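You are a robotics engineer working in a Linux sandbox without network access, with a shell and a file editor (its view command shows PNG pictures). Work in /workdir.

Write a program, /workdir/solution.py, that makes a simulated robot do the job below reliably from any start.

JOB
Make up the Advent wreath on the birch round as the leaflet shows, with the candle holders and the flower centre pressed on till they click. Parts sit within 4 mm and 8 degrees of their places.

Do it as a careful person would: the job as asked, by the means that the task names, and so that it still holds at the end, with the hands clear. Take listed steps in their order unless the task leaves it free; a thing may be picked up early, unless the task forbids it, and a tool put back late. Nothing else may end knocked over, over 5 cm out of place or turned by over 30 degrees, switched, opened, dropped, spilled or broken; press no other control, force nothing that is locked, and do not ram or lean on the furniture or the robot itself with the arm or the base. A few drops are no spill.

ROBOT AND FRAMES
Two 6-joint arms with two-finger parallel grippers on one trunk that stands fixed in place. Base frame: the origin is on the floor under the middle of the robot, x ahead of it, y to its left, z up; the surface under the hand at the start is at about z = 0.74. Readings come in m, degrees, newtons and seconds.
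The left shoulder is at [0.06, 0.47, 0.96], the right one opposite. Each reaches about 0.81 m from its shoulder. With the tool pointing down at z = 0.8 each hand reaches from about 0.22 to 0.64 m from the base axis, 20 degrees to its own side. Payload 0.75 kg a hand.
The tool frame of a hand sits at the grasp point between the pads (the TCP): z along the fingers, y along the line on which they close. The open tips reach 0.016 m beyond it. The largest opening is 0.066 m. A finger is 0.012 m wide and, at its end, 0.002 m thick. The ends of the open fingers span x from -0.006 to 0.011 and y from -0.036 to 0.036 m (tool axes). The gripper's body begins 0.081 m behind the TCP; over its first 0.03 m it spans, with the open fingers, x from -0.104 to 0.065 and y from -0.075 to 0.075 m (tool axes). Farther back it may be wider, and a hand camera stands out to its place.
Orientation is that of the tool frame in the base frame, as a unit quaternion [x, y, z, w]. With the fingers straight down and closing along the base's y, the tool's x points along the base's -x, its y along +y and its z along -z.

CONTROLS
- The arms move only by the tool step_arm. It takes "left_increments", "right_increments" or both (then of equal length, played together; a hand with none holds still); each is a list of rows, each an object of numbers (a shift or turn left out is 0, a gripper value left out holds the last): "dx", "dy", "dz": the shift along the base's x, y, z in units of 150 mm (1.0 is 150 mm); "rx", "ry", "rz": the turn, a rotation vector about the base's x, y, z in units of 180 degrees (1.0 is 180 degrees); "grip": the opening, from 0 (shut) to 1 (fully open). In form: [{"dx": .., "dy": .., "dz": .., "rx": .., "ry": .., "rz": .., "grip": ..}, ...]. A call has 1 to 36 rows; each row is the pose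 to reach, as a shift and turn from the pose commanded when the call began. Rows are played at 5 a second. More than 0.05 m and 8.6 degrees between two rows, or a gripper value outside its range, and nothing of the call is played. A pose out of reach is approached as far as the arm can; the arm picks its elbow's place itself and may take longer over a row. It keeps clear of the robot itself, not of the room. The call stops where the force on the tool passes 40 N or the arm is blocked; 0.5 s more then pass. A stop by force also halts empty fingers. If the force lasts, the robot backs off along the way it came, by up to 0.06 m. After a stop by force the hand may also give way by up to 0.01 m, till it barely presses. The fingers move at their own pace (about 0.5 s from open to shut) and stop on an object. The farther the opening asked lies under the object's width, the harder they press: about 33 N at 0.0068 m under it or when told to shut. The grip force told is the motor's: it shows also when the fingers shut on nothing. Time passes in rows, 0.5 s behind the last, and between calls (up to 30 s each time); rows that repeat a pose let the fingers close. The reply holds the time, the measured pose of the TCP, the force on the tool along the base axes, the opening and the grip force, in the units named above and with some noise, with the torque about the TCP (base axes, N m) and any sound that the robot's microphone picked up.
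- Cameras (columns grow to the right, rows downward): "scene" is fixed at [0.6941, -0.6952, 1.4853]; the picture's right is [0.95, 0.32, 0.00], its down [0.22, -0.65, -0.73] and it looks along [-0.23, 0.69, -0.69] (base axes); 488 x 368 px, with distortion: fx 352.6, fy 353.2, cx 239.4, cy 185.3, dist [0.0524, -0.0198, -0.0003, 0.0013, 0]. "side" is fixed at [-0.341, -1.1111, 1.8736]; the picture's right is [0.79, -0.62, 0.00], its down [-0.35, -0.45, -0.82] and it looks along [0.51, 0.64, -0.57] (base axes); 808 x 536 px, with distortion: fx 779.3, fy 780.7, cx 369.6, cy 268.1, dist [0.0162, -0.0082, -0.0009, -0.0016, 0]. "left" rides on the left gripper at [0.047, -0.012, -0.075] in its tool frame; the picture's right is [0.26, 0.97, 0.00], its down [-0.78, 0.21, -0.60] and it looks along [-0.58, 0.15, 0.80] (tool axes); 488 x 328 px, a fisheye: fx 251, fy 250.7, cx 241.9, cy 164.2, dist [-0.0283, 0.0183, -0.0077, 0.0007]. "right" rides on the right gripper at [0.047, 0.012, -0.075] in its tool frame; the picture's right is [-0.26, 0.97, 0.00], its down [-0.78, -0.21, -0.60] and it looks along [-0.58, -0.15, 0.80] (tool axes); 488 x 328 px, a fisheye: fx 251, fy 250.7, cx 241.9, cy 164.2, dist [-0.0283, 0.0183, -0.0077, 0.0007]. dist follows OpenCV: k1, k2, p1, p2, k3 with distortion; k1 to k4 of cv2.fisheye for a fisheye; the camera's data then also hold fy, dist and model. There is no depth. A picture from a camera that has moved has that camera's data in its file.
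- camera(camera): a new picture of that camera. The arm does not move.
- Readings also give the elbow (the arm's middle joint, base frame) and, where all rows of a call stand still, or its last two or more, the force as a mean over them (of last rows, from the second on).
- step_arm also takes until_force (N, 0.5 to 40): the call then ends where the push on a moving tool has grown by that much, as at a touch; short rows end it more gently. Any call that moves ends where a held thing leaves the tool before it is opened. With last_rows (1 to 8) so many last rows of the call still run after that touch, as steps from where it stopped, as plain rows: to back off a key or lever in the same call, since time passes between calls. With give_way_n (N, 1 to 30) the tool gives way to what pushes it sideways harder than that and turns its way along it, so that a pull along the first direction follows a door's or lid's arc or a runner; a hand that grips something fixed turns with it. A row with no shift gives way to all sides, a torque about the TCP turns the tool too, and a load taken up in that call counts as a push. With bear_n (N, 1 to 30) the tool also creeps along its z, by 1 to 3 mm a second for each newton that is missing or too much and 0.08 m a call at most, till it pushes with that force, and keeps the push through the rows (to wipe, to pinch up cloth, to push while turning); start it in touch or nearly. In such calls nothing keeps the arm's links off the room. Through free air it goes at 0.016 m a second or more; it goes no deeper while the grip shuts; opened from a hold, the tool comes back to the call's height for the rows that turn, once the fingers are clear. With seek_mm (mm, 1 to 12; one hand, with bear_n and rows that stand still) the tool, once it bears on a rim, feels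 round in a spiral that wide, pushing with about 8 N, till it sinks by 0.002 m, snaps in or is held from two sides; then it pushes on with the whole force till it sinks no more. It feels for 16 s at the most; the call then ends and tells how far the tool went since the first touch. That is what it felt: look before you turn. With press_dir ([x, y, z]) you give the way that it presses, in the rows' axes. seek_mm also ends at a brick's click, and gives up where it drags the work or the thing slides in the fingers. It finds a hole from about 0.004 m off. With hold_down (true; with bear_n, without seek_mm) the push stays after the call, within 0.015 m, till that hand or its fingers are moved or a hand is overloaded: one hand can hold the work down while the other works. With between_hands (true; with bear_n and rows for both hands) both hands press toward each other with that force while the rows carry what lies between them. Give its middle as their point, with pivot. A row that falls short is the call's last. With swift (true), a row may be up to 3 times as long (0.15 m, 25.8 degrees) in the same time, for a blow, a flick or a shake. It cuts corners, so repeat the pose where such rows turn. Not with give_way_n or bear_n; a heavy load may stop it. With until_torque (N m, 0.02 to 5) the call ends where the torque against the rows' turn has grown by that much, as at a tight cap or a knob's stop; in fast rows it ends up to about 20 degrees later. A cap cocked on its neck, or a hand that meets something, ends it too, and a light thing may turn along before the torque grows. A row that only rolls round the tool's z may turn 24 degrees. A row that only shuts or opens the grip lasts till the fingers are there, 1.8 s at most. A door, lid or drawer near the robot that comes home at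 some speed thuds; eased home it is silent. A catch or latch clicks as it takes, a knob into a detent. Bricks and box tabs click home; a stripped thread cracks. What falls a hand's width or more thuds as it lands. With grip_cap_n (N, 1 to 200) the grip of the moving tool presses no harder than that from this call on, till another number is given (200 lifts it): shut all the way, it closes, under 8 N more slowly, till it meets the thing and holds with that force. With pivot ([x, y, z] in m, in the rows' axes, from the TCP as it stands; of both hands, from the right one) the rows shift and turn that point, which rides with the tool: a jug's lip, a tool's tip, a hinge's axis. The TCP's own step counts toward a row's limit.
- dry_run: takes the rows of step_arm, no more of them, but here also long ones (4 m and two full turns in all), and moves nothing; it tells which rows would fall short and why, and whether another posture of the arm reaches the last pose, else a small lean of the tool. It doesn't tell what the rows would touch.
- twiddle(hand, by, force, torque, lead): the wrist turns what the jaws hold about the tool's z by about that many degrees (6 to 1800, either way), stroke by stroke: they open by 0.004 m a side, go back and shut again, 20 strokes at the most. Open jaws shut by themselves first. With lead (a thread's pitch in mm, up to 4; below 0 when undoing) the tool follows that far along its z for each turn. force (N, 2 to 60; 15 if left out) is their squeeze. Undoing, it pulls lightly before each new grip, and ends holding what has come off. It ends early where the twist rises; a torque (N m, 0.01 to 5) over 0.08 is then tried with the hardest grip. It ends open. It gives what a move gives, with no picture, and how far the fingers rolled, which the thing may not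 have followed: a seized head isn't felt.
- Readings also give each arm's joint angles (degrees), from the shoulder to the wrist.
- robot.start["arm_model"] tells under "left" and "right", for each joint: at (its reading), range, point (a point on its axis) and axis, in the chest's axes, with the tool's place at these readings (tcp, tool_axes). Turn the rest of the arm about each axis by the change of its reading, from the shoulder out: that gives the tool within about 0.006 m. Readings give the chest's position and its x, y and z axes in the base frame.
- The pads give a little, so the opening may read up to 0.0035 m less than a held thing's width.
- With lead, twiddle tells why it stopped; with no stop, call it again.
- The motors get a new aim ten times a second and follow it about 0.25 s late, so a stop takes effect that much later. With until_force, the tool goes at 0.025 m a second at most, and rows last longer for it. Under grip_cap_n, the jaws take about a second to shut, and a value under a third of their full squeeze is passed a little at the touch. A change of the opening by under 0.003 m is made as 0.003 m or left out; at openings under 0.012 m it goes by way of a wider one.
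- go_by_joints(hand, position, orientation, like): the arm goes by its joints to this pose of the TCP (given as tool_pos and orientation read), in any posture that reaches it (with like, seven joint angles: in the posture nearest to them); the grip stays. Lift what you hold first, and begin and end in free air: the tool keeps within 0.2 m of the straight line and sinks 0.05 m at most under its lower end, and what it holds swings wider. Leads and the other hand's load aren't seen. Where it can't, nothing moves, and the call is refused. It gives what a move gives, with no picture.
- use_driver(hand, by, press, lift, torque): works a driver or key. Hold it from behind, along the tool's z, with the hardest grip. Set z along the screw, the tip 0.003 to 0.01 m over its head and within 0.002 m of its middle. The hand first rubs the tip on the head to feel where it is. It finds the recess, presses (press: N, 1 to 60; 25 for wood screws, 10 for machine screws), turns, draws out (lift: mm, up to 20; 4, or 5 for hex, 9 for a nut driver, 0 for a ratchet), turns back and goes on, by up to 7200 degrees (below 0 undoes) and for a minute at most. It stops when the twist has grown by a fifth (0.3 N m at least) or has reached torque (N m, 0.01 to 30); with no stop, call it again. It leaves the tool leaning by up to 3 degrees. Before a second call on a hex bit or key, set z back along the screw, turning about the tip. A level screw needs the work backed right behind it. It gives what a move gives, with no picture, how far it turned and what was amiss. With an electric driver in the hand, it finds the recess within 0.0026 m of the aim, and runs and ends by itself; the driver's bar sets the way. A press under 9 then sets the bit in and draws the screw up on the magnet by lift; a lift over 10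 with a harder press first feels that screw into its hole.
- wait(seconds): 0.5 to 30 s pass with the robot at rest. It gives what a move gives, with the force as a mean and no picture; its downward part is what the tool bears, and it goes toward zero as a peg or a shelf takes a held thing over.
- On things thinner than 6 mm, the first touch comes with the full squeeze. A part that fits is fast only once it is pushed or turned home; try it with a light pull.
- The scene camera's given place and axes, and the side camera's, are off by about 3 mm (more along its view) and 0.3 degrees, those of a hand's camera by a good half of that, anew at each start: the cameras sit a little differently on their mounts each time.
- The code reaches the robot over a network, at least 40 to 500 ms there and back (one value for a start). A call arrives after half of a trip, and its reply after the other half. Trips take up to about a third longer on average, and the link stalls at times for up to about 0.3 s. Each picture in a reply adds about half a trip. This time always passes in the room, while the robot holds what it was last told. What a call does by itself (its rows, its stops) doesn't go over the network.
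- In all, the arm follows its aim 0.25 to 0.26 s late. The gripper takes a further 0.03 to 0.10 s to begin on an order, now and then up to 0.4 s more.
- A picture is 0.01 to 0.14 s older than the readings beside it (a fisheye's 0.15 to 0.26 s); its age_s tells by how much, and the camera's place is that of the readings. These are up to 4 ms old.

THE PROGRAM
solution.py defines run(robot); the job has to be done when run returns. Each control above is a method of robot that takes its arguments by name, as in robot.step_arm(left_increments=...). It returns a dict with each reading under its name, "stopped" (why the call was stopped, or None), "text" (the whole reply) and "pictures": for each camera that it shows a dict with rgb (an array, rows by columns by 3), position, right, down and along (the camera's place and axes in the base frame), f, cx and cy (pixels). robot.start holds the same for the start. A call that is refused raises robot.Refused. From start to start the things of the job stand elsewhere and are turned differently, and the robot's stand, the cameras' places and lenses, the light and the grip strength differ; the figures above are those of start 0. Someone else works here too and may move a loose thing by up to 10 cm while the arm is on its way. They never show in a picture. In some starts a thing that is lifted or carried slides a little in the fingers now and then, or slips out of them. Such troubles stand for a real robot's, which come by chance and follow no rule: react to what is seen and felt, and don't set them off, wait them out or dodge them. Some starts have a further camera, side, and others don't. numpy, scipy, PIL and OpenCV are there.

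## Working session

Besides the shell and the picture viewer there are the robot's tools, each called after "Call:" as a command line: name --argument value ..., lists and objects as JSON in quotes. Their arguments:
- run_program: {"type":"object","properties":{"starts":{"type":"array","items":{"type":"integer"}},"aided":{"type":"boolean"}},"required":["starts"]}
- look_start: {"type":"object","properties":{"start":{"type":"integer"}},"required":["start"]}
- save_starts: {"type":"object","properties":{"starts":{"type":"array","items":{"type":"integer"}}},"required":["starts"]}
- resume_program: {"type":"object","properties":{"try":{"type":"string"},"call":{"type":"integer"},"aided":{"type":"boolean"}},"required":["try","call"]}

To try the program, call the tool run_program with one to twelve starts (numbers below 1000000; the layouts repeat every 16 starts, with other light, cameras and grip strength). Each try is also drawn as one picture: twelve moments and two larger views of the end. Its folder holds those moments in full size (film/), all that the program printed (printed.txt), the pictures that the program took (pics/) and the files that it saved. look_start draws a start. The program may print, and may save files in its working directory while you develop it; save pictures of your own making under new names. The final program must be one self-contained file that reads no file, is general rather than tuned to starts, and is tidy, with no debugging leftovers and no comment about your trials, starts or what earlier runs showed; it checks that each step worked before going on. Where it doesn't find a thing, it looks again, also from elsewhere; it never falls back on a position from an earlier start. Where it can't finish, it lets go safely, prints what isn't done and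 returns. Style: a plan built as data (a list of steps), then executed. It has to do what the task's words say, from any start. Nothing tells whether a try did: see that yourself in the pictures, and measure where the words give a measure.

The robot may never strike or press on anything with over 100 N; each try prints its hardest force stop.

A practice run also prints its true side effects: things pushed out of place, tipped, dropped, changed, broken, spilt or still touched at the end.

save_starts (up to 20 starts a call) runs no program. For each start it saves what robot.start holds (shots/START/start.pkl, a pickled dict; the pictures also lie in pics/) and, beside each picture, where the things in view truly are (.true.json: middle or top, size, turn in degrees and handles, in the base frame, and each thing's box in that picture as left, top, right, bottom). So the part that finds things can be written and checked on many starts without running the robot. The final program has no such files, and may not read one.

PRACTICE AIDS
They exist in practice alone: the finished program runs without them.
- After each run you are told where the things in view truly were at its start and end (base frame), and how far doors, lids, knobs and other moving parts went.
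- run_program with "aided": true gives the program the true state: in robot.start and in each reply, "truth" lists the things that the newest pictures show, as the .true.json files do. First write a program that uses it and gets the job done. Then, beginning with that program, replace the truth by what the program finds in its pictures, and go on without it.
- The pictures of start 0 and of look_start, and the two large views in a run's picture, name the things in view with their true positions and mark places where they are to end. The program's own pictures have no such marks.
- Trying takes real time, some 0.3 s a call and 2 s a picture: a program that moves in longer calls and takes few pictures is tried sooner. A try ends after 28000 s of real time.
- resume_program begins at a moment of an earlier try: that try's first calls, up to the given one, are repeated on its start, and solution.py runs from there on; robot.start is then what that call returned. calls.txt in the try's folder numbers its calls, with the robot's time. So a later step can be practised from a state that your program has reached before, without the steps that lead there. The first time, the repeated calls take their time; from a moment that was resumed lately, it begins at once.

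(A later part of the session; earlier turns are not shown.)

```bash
    arm, calibration = world.arms[0], world.calibration
    way = (calibration.mat - calibration.spot) * [1, 1, 0]
    rim = calibration.middle - unit(way) * (ROUND.radius + 0.012) - 0.014 * UP
    tool = pose(rim, attitude(bearing(way), 30 * DEG)) @ pose(-0.016 * UP)
    travel(world, arm, shifted(tool, 0.04 * way_back(tool)), opening=0.05)
    arm.line(tool, pace=0.008)
    arm.line(shifted(tool, way + 0.012 * unit(way)), pace=0.005, rest=1)
    arm.line(shifted(arm.tool, -0.02 * unit(way)), pace=0.008)
    calibration.spot[:2] = calibration.mat[:2]


PLAN = [("calibrate the arms", calibrate),
        ("find the parts", survey),
        ("draw the round within reach", draw_near),
        ("green whorl on the stem", mount, Place(GREEN, None, ROUND_TOP, STEM_TOP)),
        ("red whorl on the stem", mount, Place(RED, None, ROUND_TOP + 0.012, STEM_TOP, spin=-90 * DEG)),
        ("flower centre pressed on", mount, Place(CENTRE, None, ROUND_TOP + 0.024, STEM_TOP, clicks=True)),
        ("candle holders pressed in", mount, *(Place(HOLDER, hole, HOLDER_FOOT, ROUND_TOP, clicks=True) for hole in (9, 0, 6, 3))),
        ("pine cones in", mount, *(Place(CONE, hole, ROUND_TOP - HOLE_DEPTH, ROUND_TOP) for hole in (10, 7, 1, 4))),
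        ("baubles in", mount, *(Place(BAUBLE, hole, ROUND_TOP - HOLE_DEPTH, ROUND_TOP) for hole in (8, 11, 2, 5))),
        ("candles in", mount, *(Place(CANDLE, hole, HOLDER_FOOT + 0.018, HOLDER_FOOT + 0.037) for hole in (0, 9, 3, 6))),
        ("push the round back", push_back)]


def run(robot):
    world = World([Arm(robot, "left"), Arm(robot, "right")])
    for done, (name, action, *details) in enumerate(PLAN):
        try:
            action(world, *details)
        except Trouble as trouble:
            print(f"Stopped: {trouble}. Not done: " + "; ".join(step[0] for step in PLAN[done:]))
            recover(world)
            break
    for arm in world.arms:
        with suppress(Trouble):
            park(world, arm)
E
./build.sh dev; grep -n "def direct_moves" -A16 src/a8_grips.py | head -5; cat t49.py t50.py | head -70
```

```text
1924 solution.py
115:def direct_moves(world, part, places):
116-    """For each place that one grasp can take a part to: the cost and that grasp."""
117-    moves, ends = {}, {}
118-    for arm in world.arms:
119-        for grasp in sorted(grasps(world, arm, part, PRESSING_LEANS if places[0].clicks else PLACING_LEANS), key=lambda grasp: grasp.cost):
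from rp import *
import lib
np.set_printoptions(precision=2)
def tool(e,h): return pose(e[h+'_tool_pos'],Rotation.from_quat(e[h+'_orientation']).as_matrix())
for s in range(16):
    L=lib.getlog(f'{lib.E7[s]}_start{s}'); arms=[FA('left'),FA('right')]; W=World(arms); V={'left':[],'right':[]}; st=pickle.load(open(f'shots/{s}/start.pkl','rb'))
    for a in arms: a.mount=inverse(tool(st,a.side))@camera_frame(st['pictures'][a.side]); a.bias=np.zeros(6); a.width=.066; a.shoulder=np.array(st["chest position"]) + np.array(st['arm_model'][a.side]["point"][1])
    allv=[]; cal=False
    for n,k,e in L:
        if n=='mark': cal|=k=='cal'; continue
        if n!='camera': last=e; continue
        if k['camera'] not in V: continue
        a=arms[k['camera']=='right']; a.q=backward(a.shoulder,tool(last,a.side)); v=View(e['pictures'][a.side],a); allv.append(v)
        if not cal: V[a.side].append(v)
    out=[]
    for a in arms:
        a.learn_mount(V[a.side]); res=np.array([(inverse(v.reading)@forward(a.shoulder,v.place().q))[:3,3] for v in allv if v.arm is a])/MM
        out.append('%s %s res %.2f'%(a.mount[:3,3]/MM,(turn_of(a.mount[:3,:3])/DEG).round(1),np.median(norm(res))))
    S=[(v,f) for a in arms for v in V[a.side] for f in [find_round(v)] if f]; C=W.calibration; C.spot[:]=np.median([f[0] for v,f in S],0); C.learn([(v,*f[1:]) for v,f in S])
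    print(s,*out,'miss %.2f'%C.miss,C.spot/[MM,MM,DEG]-[560,lib.YC[s]*1000,0],(C.state[6:12]/np.repeat([MM,DEG],3)).round(2))
from rp import *
import lib,rp
np.set_printoptions(precision=2)
def tool(e,h): return pose(e[h+'_tool_pos'],Rotation.from_quat(e[h+'_orientation']).as_matrix())
tot={}
for s in range(16):
    L=lib.getlog(f'{lib.E7[s]}_start{s}'); arms=[FA('left'),FA('right')]; W=World(arms); V={'left':[],'right':[]}; st=pickle.load(open(f'shots/{s}/start.pkl','rb'))
    for a in arms: a.mount=a.m0=inverse(tool(st,a.side))@camera_frame(st['pictures'][a.side]); a.bias=np.zeros(6); a.width=.066; a.shoulder=np.array(st["chest position"]) + np.array(st['arm_model'][a.side]["point"][1])
    for n,k,e in L:
        if n=='mark':
            if k=='cal': break
            continue
        if n!='camera': last=e; continue
        if k['camera'] not in V: continue
        a=arms[k['camera']=='right']; a.q=backward(a.shoulder,tool(last,a.side)); V[a.side].append(View(e['pictures'][a.side],a))
    S=[(v,f) for a in arms for v in V[a.side] for f in [find_round(v)] if f]; out=[]
    for name,bias,md,rd in (('old',0,2,.25),('b2',1,2,.25),('b1',1,1,.15),('tight',1,.3,.08),('neg',-1,2,.25)):
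        for a in arms:
            a.mount=a.m0; a.bias=np.zeros(6)
            for v in V[a.side]: v.place()
            if bias: a.learn_mount(V[a.side])
            if bias<0: a.bias=-a.bias; a.mount=a.m0@inverse(a.mount)@a.m0
        rp.ARM_DOUBT[6:9]=md*MM; rp.ARM_DOUBT[9:]=rd*DEG
        C=Calibration(arms); C.spot[:]=np.median([f[0] for v,f in S],0); G=[(v.place(),*f[1:]) for v,f in S]; C.learn(G)
        r=np.concatenate([g[1].ravel() for g in G])-C.predict(C.state,G); er=norm(C.spot[:2]/MM-[560,lib.YC[s]*1000])
        out.append('%s %.2f/%.1f'%(name,np.sqrt(np.mean(np.clip(r,-1.5,1.5)**2)),er)); tot.setdefault(name,[]).append((np.sqrt(np.mean(np.clip(r,-1.5,1.5)**2)),er))
        if name=='b2': ex=(C.state[6:9]/MM).round(1),(C.state[18:21]/MM).round(1),(arms[0].bias[:3]/MM).round(1)
    print(s,*out,*ex)
for k,v in tot.items(): print(k,np.mean(v,0))
```

```bash
cd /workdir && ls && wc -l src/*.py && cat build.sh
```

```text
__pycache__
build.sh
cal.pkl
common.py
dl.py
dl2.py
dots.py
e7cal.pkl
ed.py
lib.py
mount.pkl
pics
plant.py
rp.py
runs
shape.py
shots
sim.py
solution.py
src
src_old
st.py
start0
t1.py
t10.py
t11.py
t12.py
t13.py
t14.py
t15.py
t16.py
t17.py
t18.py
t19.py
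t2.py
t20.py
t21.py
t22.py
t23.py
t24.py
t25.py
t26.py
t27.py
t28.py
t29.py
t3.py
t30.py
t31.py
t32.py
t33.py
t34.py
t35.py
t36.py
t37.py
t38.py
t39.py
t4.py
t40.py
t41.py
t42.py
t43.py
t44.py
t45.py
t46.py
t47.py
t48.py
t49.py
t5.py
t50.py
t51.py
t52.py
t53.py
t54.py
t55.py
t56.py
t57.py
t58.py
t59.py
t6.py
t60.py
t61.py
t62.py
t63.py
t7.py
t8.py
t9.py
v
   157 src/a1_geometry.py
   287 src/a2_views.py
   233 src/a3_arm.py
   215 src/a4_world.py
   108 src/a5_sight.py
   158 src/a6_search.py
    95 src/a7_moves.py
   155 src/a8_grips.py
   300 src/a9_actions.py
    45 src/dev.py
    34 src/e2.py
    34 src/e3.py
    30 src/e4.py
    24 src/e5.py
    35 src/e6.py
    26 src/e7.py
     1 src/e8.py
    15 src/e9.py
    42 src/exp0.py
    22 src/kin0.py
   171 src/z_plan.py
  2187 total
#!/bin/bash
# build.sh dev [eN] : everything + recorder (+ experiment) ; build.sh : final (debug lines stripped)
cd /workdir
if [ -n "$1" ]; then cat src/a*.py src/z*.py src/dev.py ${2:+src/$2.py} > solution.py; else cat src/a*.py src/z*.py | grep -v '^ *debug(' > solution.py; fi
python -m py_compile solution.py && wc -l solution.py
```

```bash
cd /workdir && cat src/a1_geometry.py src/a2_views.py
```

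```text
"""Make up the Advent wreath on the birch round.

Both arms calibrate themselves on the holes of the round. Every part is then
found with a hand camera, gripped, measured again in the fingers, set in its
place and checked. Lengths are in metres and angles in radians.
"""
from contextlib import contextmanager, suppress
from copy import copy
from dataclasses import dataclass
from functools import cached_property
from itertools import chain, islice

import cv2
import numpy as np
from scipy.ndimage import distance_transform_edt
from scipy.optimize import least_squares
from scipy.spatial import cKDTree
from scipy.spatial.transform import Rotation

MM, DEG = 1e-3, np.pi / 180
UP = np.array([0.0, 0.0, 1.0])


class Trouble(Exception):
    """A step did not go as planned."""


class Stopped(Trouble):
    """The robot broke off a move."""


# ---------------------------------------------------------------- geometry

def rot_x(a):
    c, s = np.cos(a), np.sin(a)
    return np.array([[1, 0, 0], [0, c, -s], [0, s, c]])


def rot_y(a):
    c, s = np.cos(a), np.sin(a)
    return np.array([[c, 0, s], [0, 1, 0], [-s, 0, c]])


def rot_z(a):
    c, s = np.cos(a), np.sin(a)
    return np.array([[c, -s, 0], [s, c, 0], [0, 0, 1]])


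def turn(vector):
    """The rotation matrix of a rotation vector."""
    return cv2.Rodrigues(np.asarray(vector, float))[0]


def turn_of(matrix):
    """The rotation vector of a rotation matrix."""
    return Rotation.from_matrix(matrix).as_rotvec()


def pose(position, rotation=np.eye(3)):
    result = np.eye(4)
    result[:3, :3], result[:3, 3] = rotation, position
    return result


def inverse(frame):
    return pose(-frame[:3, 3] @ frame[:3, :3], frame[:3, :3].T)


def carry(frame, points):
    """Points given in a frame, expressed in that frame's parent."""
    return np.asarray(points) @ frame[:3, :3].T + frame[:3, 3]


def shifted(frame, shift):
    return pose(frame[:3, 3] + shift, frame[:3, :3])


def norm(vectors):
    return np.sqrt(np.sum(np.square(vectors), axis=-1))


def unit(vectors):
    return np.asarray(vectors) / np.maximum(norm(vectors), 1e-12)[..., None]


def angle_between(a, b):
    return np.arccos(np.clip(np.sum(unit(a) * unit(b), axis=-1), -1, 1))


def wrap(angle, period=2 * np.pi):
    return (angle + period / 2) % period - period / 2


def heading(angle):
    return np.stack([np.cos(angle), np.sin(angle), np.zeros_like(angle)], axis=-1)


def bearing(vector):
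    return np.arctan2(vector[..., 1], vector[..., 0])


def swing(source, target):
    """The smallest rotation that takes one direction to another."""
    axis = np.cross(source, target)
    if norm(axis) < 1e-9:
        axis = np.cross(source, [0.6, 0.8, 0.0])
    return turn(unit(axis) * angle_between(source, target))


def attitude(yaw, lean):
    """Fingers down, tips leaning out along the yaw, closing line level."""
    return rot_z(yaw) @ rot_y(-lean) @ np.diag([-1.0, 1.0, -1.0])


# -------------------------------------------------------------- kinematics

UPPER_ARM, FOREARM, WRIST_TO_TCP = np.array([0.0597, 0.0, 0.30]), 0.30, 0.1997
WRIST_REACH = 0.600
LINK_TO_TOOL = np.array([[0.0, 0, 1], [0, 1, 0], [-1, 0, 0]])
JOINT_LOW = np.array([-170, -95, -80, -150, 12, -165]) * DEG
JOINT_HIGH = np.array([170, 66, 82, 150, 120, 165]) * DEG


def forward(shoulder, q):
    """The tool frame at these joint angles."""
    upper = rot_z(q[0]) @ rot_y(q[1])
    fore = upper @ rot_y(q[2])
    hand = fore @ rot_x(q[3]) @ rot_y(q[4]) @ rot_x(q[5])
    tcp = shoulder + upper @ UPPER_ARM + fore[:, 0] * FOREARM + hand[:, 0] * WRIST_TO_TCP
    return pose(tcp, hand @ LINK_TO_TOOL)


def backward(shoulder, tool):
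    """The joint angles, elbow up, that come nearest to a tool frame."""
    wrist = tool[:3, 3] - WRIST_TO_TCP * tool[:3, 2] - shoulder
    upper, span = norm(UPPER_ARM), norm(wrist)
    rise = np.arcsin(wrist[2] / span)
    at_shoulder = np.arccos(np.clip((upper**2 + span**2 - FOREARM**2) / (2 * upper * span), -1, 1))
    at_wrist = np.arccos(np.clip((FOREARM**2 + span**2 - upper**2) / (2 * FOREARM * span), -1, 1))
    waist, lift = bearing(wrist), np.arctan2(UPPER_ARM[2], UPPER_ARM[0]) - rise - at_shoulder
    w = (rot_z(waist) @ rot_y(at_wrist - rise)).T @ tool[:3, :3] @ LINK_TO_TOOL.T
    return np.array([waist, lift, at_wrist - rise - lift, np.arctan2(w[1, 0], -w[2, 0]),
                     np.arccos(np.clip(w[0, 0], -1, 1)), np.arctan2(w[0, 1], w[0, 2])])


def solve(shoulder, tool):
    """Joint angles for a tool frame, or None where the arm is not at ease."""
    if norm(tool[:3, 3] - WRIST_TO_TCP * tool[:3, 2] - shoulder) > WRIST_REACH:
        return None
    q = backward(shoulder, tool)
    return q if np.all((q > JOINT_LOW) & (q < JOINT_HIGH)) else None


def jacobian(function, x, step=1e-5):
    base = function(x)
    return np.stack([(function(x + d) - base) / step for d in np.eye(len(x)) * step], axis=-1)


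# ------------------------------------------------------------------- views

def camera_frame(picture):
    axes = np.array([picture["right"], picture["down"], picture["along"]], float).T
    return pose(picture["position"], Rotation.from_matrix(axes).as_matrix())


class View:
    """A hand camera's picture, placed by the arm's calibration."""

    def __init__(self, picture, arm):
        self.rgb, self.arm, self.width = picture["rgb"], arm, arm.width
        self.focal = np.array([picture["f"], picture["fy"]])
        self.centre = np.array([picture["cx"], picture["cy"]])
        self.lens = np.r_[np.asarray(picture["dist"], float)[::-1], 1.0]
        self.q = arm.q
        self.place()

    def frame_for(self, errors):
        tool = forward(self.arm.shoulder, self.q + errors[:6])
        return tool @ pose(errors[6:9], turn(errors[9:12])) @ self.arm.mount

    def place(self):
        self.tool = forward(self.arm.shoulder, self.q + self.arm.errors[:6])
        self.frame = self.frame_for(self.arm.errors)
        self.eye = self.frame[:3, 3]
        return self

    def project(self, points, frame=None):
        frame = self.frame if frame is None else frame
        local = (np.asarray(points) - frame[:3, 3]) @ frame[:3, :3]
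        off_axis = np.maximum(norm(local[..., :2]), 1e-12)
        angle = np.minimum(np.arctan2(off_axis, local[..., 2]), 1.5)
        radius = angle * np.polyval(self.lens, angle**2)
        return self.centre + self.focal * local[..., :2] * (radius / off_axis)[..., None]

    def rays(self, pixels):
        flat = (np.asarray(pixels, float) - self.centre) / self.focal
        radius = angle = np.maximum(norm(flat), 1e-12)
        for _ in range(4):
            angle = radius / np.polyval(self.lens, angle**2)
        local = np.concatenate([flat * (np.sin(angle) / radius)[..., None], np.cos(angle)[..., None]], -1)
        return local @ self.frame[:3, :3].T

    def on_level(self, pixels, z):
        rays = self.rays(pixels)
        return self.eye + rays * ((z - self.eye[2]) / np.minimum(rays[..., 2], -1e-3))[..., None]

    @cached_property
    def smooth(self):
        return blur(self.rgb, 0.7)

    @cached_property
    def tones(self):
        """Log red/green, log blue/green and log green, each against the mat's."""
        red, green, blue = cv2.split(np.log(self.smooth + 6) - self.arm.white)
        return red - green, blue - green, green

    @property
    def fingers(self):
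        return [carry(self.tool, finger_points(self.width, side)) for side in (-1, 1)]

    @cached_property
    def clear(self):
        """1 where neither a finger nor the lens hood is in the way."""
        mask = np.zeros(self.rgb.shape[:2], np.uint8)
        cv2.circle(mask, self.centre.astype(int).tolist(), 256, 1, -1)
        for finger in self.fingers:
            fill(mask, self.project(finger), 0)
        return cv2.erode(mask, disc(5), borderValue=0).astype(np.float32)

    def without(self, *bodies):
        """This view with convex bodies, given by points, masked out as well."""
        other, mask = copy(self), self.clear.copy()
        for points in bodies:
            fill(mask, self.project(points), 0)
        other.clear = cv2.erode(mask, disc(3))
        return other

    @cached_property
    def colours(self):
        """For each colour of the parts, from -1 (surely not) to 1 (surely)."""
        red, blue, green = self.tones
        across, down = np.gradient(np.log(np.exp(green) + 0.1))
        a, b, c = (blur(product, 2.2) for product in (across * across, down * down, across * down))
        grain = np.sqrt(np.maximum((a + b) / 2 - np.hypot((a - b) / 2, c), 0))
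        grain = np.log(cv2.medianBlur(np.clip(grain * 1275, 0, 255).astype(np.uint8), 13) / np.float32(1275) + 0.005)
        soft_red, soft_blue = blur(red, 1.5), blur(blue, 1.5)
        tests = {"green": [(-0.17 - red) / 0.1],
                 "red": [(red - 0.75) / 0.2, (blue + 0.7) / 0.15],
                 "pink": [(red - 0.39) / 0.08, (0.95 - red) / 0.1, (blue + 0.2 + 0.35 * red) / 0.1],
                 "brass": [(-0.6 - blue) / 0.15, (red - 0.05) / 0.1, (-blue - red) / 0.1],
                 "scales": [(grain + 3.2) / 0.4, (soft_red - 0.07) / 0.04, (0.42 - soft_red) / 0.06, (soft_blue + 0.33) / 0.06]}
        colours = {name: np.clip(np.min(margins, axis=0), -1, 1) for name, margins in tests.items()}
        glint = (red > -0.03) & (blue > 0.03) & (green > -0.6) & (blur(colours["pink"], 6) > -0.8)
        colours["pink"] = np.maximum(colours["pink"], cv2.morphologyEx(colours["pink"], cv2.MORPH_CLOSE, disc(21)) * glint - ~glint)
        return {**colours, "pin": (red - blue) / 0.15, "bore": -np.log(norm(self.smooth) + 30) / 0.3}


def disc(size):
    return cv2.getStructuringElement(cv2.MORPH_ELLIPSE, (size, size))


def blur(image, sigma):
    return cv2.GaussianBlur(np.float32(image), (0, 0), sigma)


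def fill(image, pixels, value):
    cv2.fillConvexPoly(image, cv2.convexHull(np.int32(np.clip(pixels, -2000, 2000) * 16)), value, shift=4)


def sample(image, pixels):
    """An image's values at a table of pixels; 0 outside it."""
    return cv2.remap(image, np.float32(pixels), None, cv2.INTER_LINEAR)


def find_dots(view):
    """Dark spots on bare wood: column, row and area of each."""
    grey = blur(view.rgb @ np.float32([0.45, 0.45, 0.1]), 0.7)
    ground = cv2.morphologyEx(grey, cv2.MORPH_CLOSE, disc(25))
    dark = (grey < 0.68 * ground) & (ground > 60)
    count, labels, boxes, _ = cv2.connectedComponentsWithStats(dark.astype(np.uint8))
    dots = []
    for label in range(1, count):
        x, y, w, h, area = boxes[label]
        cut = min(x, y) < 4 or x + w > grey.shape[1] - 4 or y + h > grey.shape[0] - 4
        if cut or not max(3, 0.45 * w * h) <= area <= 1200:
            continue
        window = np.s_[y - 4:y + h + 4, x - 4:x + w + 4]
        spot = (labels[window] == label).astype(np.uint8)
        inner = cv2.dilate(spot, np.ones((3, 3), np.uint8))
        ring = (cv2.dilate(spot, disc(7)) > 0) & (inner == 0)
        wood = np.median(grey[window][ring])
        red, green, blue = np.median(view.rgb[window][ring], axis=0)
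        if grey[window][ring].min() < 0.62 * wood or grey[window].min() > 0.58 * wood:
            continue
        weight = np.clip(0.9 - grey[window] / wood, 0, 0.45) / 0.45 * inner
        if red > 1.1 * blue and green > 0.6 * red and weight.sum() > 1:
            rows, columns = np.mgrid[window]
            dots.append([np.average(columns, weights=weight), np.average(rows, weights=weight), weight.sum()])
    return np.array(dots).reshape(-1, 3)


def pair_up(found, expected, limit):
    """Indices of the found and expected points that are each other's nearest."""
    if not len(found) or not len(expected):
        return np.zeros((2, 0), int)
    apart = norm(found[:, None] - expected[None])
    pairs = [(i, j) for i, j in enumerate(apart.argmin(1)) if apart[i, j] < limit and apart[:, j].argmin() == i]
    return np.array(pairs, int).reshape(-1, 2).T


# ------------------------------------------------------------- calibration

TABLE_TOP, MAT_TOP, RACK_TOP, ROUND_TOP = 0.740, 0.748, 0.767, 0.773
RACK_ROWS = (0.19, 0.26, 0.33, -0.19)
RACK_HOLES = np.array([(x, y, RACK_TOP) for y in RACK_ROWS for x in (-0.105, -0.035, 0.035, 0.105)])
CANDLE_SLOTS = range(24, 28)
HOLE_RING = 0.103
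HOLE_ANGLES = (45 + 30 * np.arange(12)) * DEG
ARM_DOUBT = np.r_[np.array([1.5, 0.6, 0.6, 4, 1.2, 2.5]) * DEG, [2 * MM] * 3, [0.25 * DEG] * 3]
DOT_NOISE = 0.35


def flat_frame(x, y, yaw):
    return pose([x, y, 0], rot_z(yaw))


def holes_of(x, y, yaw):
    """The round's twelve holes, anticlockwise; every third takes a holder."""
    return np.array([x, y, ROUND_TOP]) + HOLE_RING * heading(HOLE_ANGLES + yaw)


def find_round(view):
    """The round's place in one view and its dots by hole, without prior knowledge."""
    dots = find_dots(view)
    flat = view.on_level(dots[:, :2], ROUND_TOP) @ [1, 1j, 0]
    ring = HOLE_RING * np.exp(1j * HOLE_ANGLES)
    guesses = []
    for a in flat:
        for b in flat:
            scale = (b - a) / (ring[1] - ring[0])
            if 0.7 < abs(scale) < 1.4:
                miss = np.abs(flat[:, None] - (a + scale * (ring - ring[0]))).min(0)
                guesses.append((np.exp(-(miss / 0.015)**2).sum(), a - scale * ring[0], scale))
    best = None
    for _, middle, scale in sorted(guesses, key=lambda guess: -guess[0])[:8]:
        spot = np.array([middle.real, middle.imag, np.angle(scale)])
        holes, bent = holes_of(*spot), np.zeros(6)

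        def seen(change):
            return view.project(holes, pose(view.eye + change[:3], turn(change[3:]) @ view.frame[:3, :3]))

        i, j = pair_up(np.c_[flat.real, flat.imag], (middle + scale * ring).view(float).reshape(-1, 2), 0.018)
        for limit in (6, 3, 1.5):
            if len(i) >= 4:
                bent = least_squares(lambda c: np.r_[(seen(c)[j] - dots[i, :2]).ravel(), c[:3] / 0.04, c[3:] / 0.1],
                                     bent, loss="soft_l1").x
                i, j = pair_up(dots[:, :2], seen(bent), limit)
        if len(i) >= 6 and norm(bent[3:]) < 12 * DEG and (best is None or len(i) > len(best[1])):
            best = spot, i, j
    if best is None:
        return None
    spot, i, j = best
    reach = holes_of(*spot)[j] - view.eye
    size = dots[i, 2] * norm(reach)**3 / -reach[:, 2]
    first = int(np.argmax([size[j % 3 == k].mean() if np.any(j % 3 == k) else 0 for k in range(3)]))
    yaw = wrap(spot[2] + first * 30 * DEG, 90 * DEG)
    j = (j + round((spot[2] - yaw) / (30 * DEG))) % 12
    return np.r_[spot[:2], yaw], dots[i, :2], j


class Calibration:
    """One estimate of both arms' errors and of the place and turn of the round and of the mat."""

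    def __init__(self, arms):
        self.state = np.zeros(30)
        self.cover = np.diag(np.r_[ARM_DOUBT, ARM_DOUBT, np.ones(6)]**2)
        self.spot, self.mat = self.state[24:27], self.state[27:]
        self.slots = {arm.side: slice(12 * k, 12 * k + 12) for k, arm in enumerate(arms)}
        for arm in arms:
            arm.errors = self.state[self.slots[arm.side]]

    @property
    def middle(self):
        return np.r_[self.spot[:2], ROUND_TOP]

    def holes(self, state=None):
        """The twelve holes of the round, then those of the racks."""
        state = self.state if state is None else state
        return np.vstack([holes_of(*state[24:27]), carry(flat_frame(*state[27:]), RACK_HOLES)])

    def predict(self, state, sightings):
        holes = self.holes(state)
        return np.concatenate([view.project(holes[j], view.frame_for(state[self.slots[view.arm.side]])).ravel()
                               for view, _, j in sightings])

    def learn(self, sightings):
        """Take (view, pixels, holes) sightings in, if they agree with each other."""
        sightings = [sighting for sighting in sightings if len(sighting[2])]
        if not sightings:
            return False
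        seen = np.concatenate([pixels.ravel() for _, pixels, _ in sightings])
        state, known = self.state.copy(), np.linalg.inv(self.cover)
        for tolerance in (30, 10, 3, 1.5, 1, 1):
            miss = seen - self.predict(state, sightings)
            slope = jacobian(lambda s: self.predict(s, sightings), state)
            weighted = slope.T / (1 + (miss / tolerance)**2) / DOT_NOISE**2
            cover = np.linalg.inv(known + weighted @ slope)
            state = state + cover @ (weighted @ miss - known @ (state - self.state))
        self.miss = np.percentile(np.abs(miss), 70)
        if self.miss < 1.5:
            self.state[:], self.cover = state, cover
        return self.miss < 1.5

    def sighting(self, view, holes, slack):
        """The dots of a view that lie about where these holes are expected."""
        holes = np.array(list(holes), int)
        dots, expected = find_dots(view), self.holes()[holes]
        room = cv2.distanceTransform(view.clear.astype(np.uint8), cv2.DIST_L2, 3)
        dots = dots[room[dots[:, 1].astype(int), dots[:, 0].astype(int)] > 1 + 0.6 * np.sqrt(dots[:, 2]), :2]
        found = view.on_level(dots, expected[0, 2] if len(holes) else ROUND_TOP)
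        i, j = pair_up(found, expected, 3 * slack + 3 * MM)
        if len(i):
            moves = found[i] - expected[j]
            agreed = norm(moves - np.median(moves, axis=0)) < 3 * MM + slack
            i, j = i[agreed], j[agreed]
        return view, dots[i], holes[j]

    def follow(self, sightings, slack):
        """Refresh the place of the round, which may have slid, and place the views anew."""
        self.cover[24:27, 24:27] += np.diag([slack, slack, slack / HOLE_RING / 2])**2
        agreed = self.learn(sightings)
        for view, _, _ in sightings:
            view.place()
        return agreed

    @contextmanager
    def supple(self):
        """For a while, let the arms' errors give way to what is seen in their present postures."""
        errors, cover = self.state[:24].copy(), self.cover.copy()
        self.cover[:24, :24] += np.diag(np.tile(np.r_[[0.2 * DEG] * 6, np.zeros(6)], 2)**2)
        try:
            yield
        finally:
            self.state[:24], self.cover = errors, cover
```

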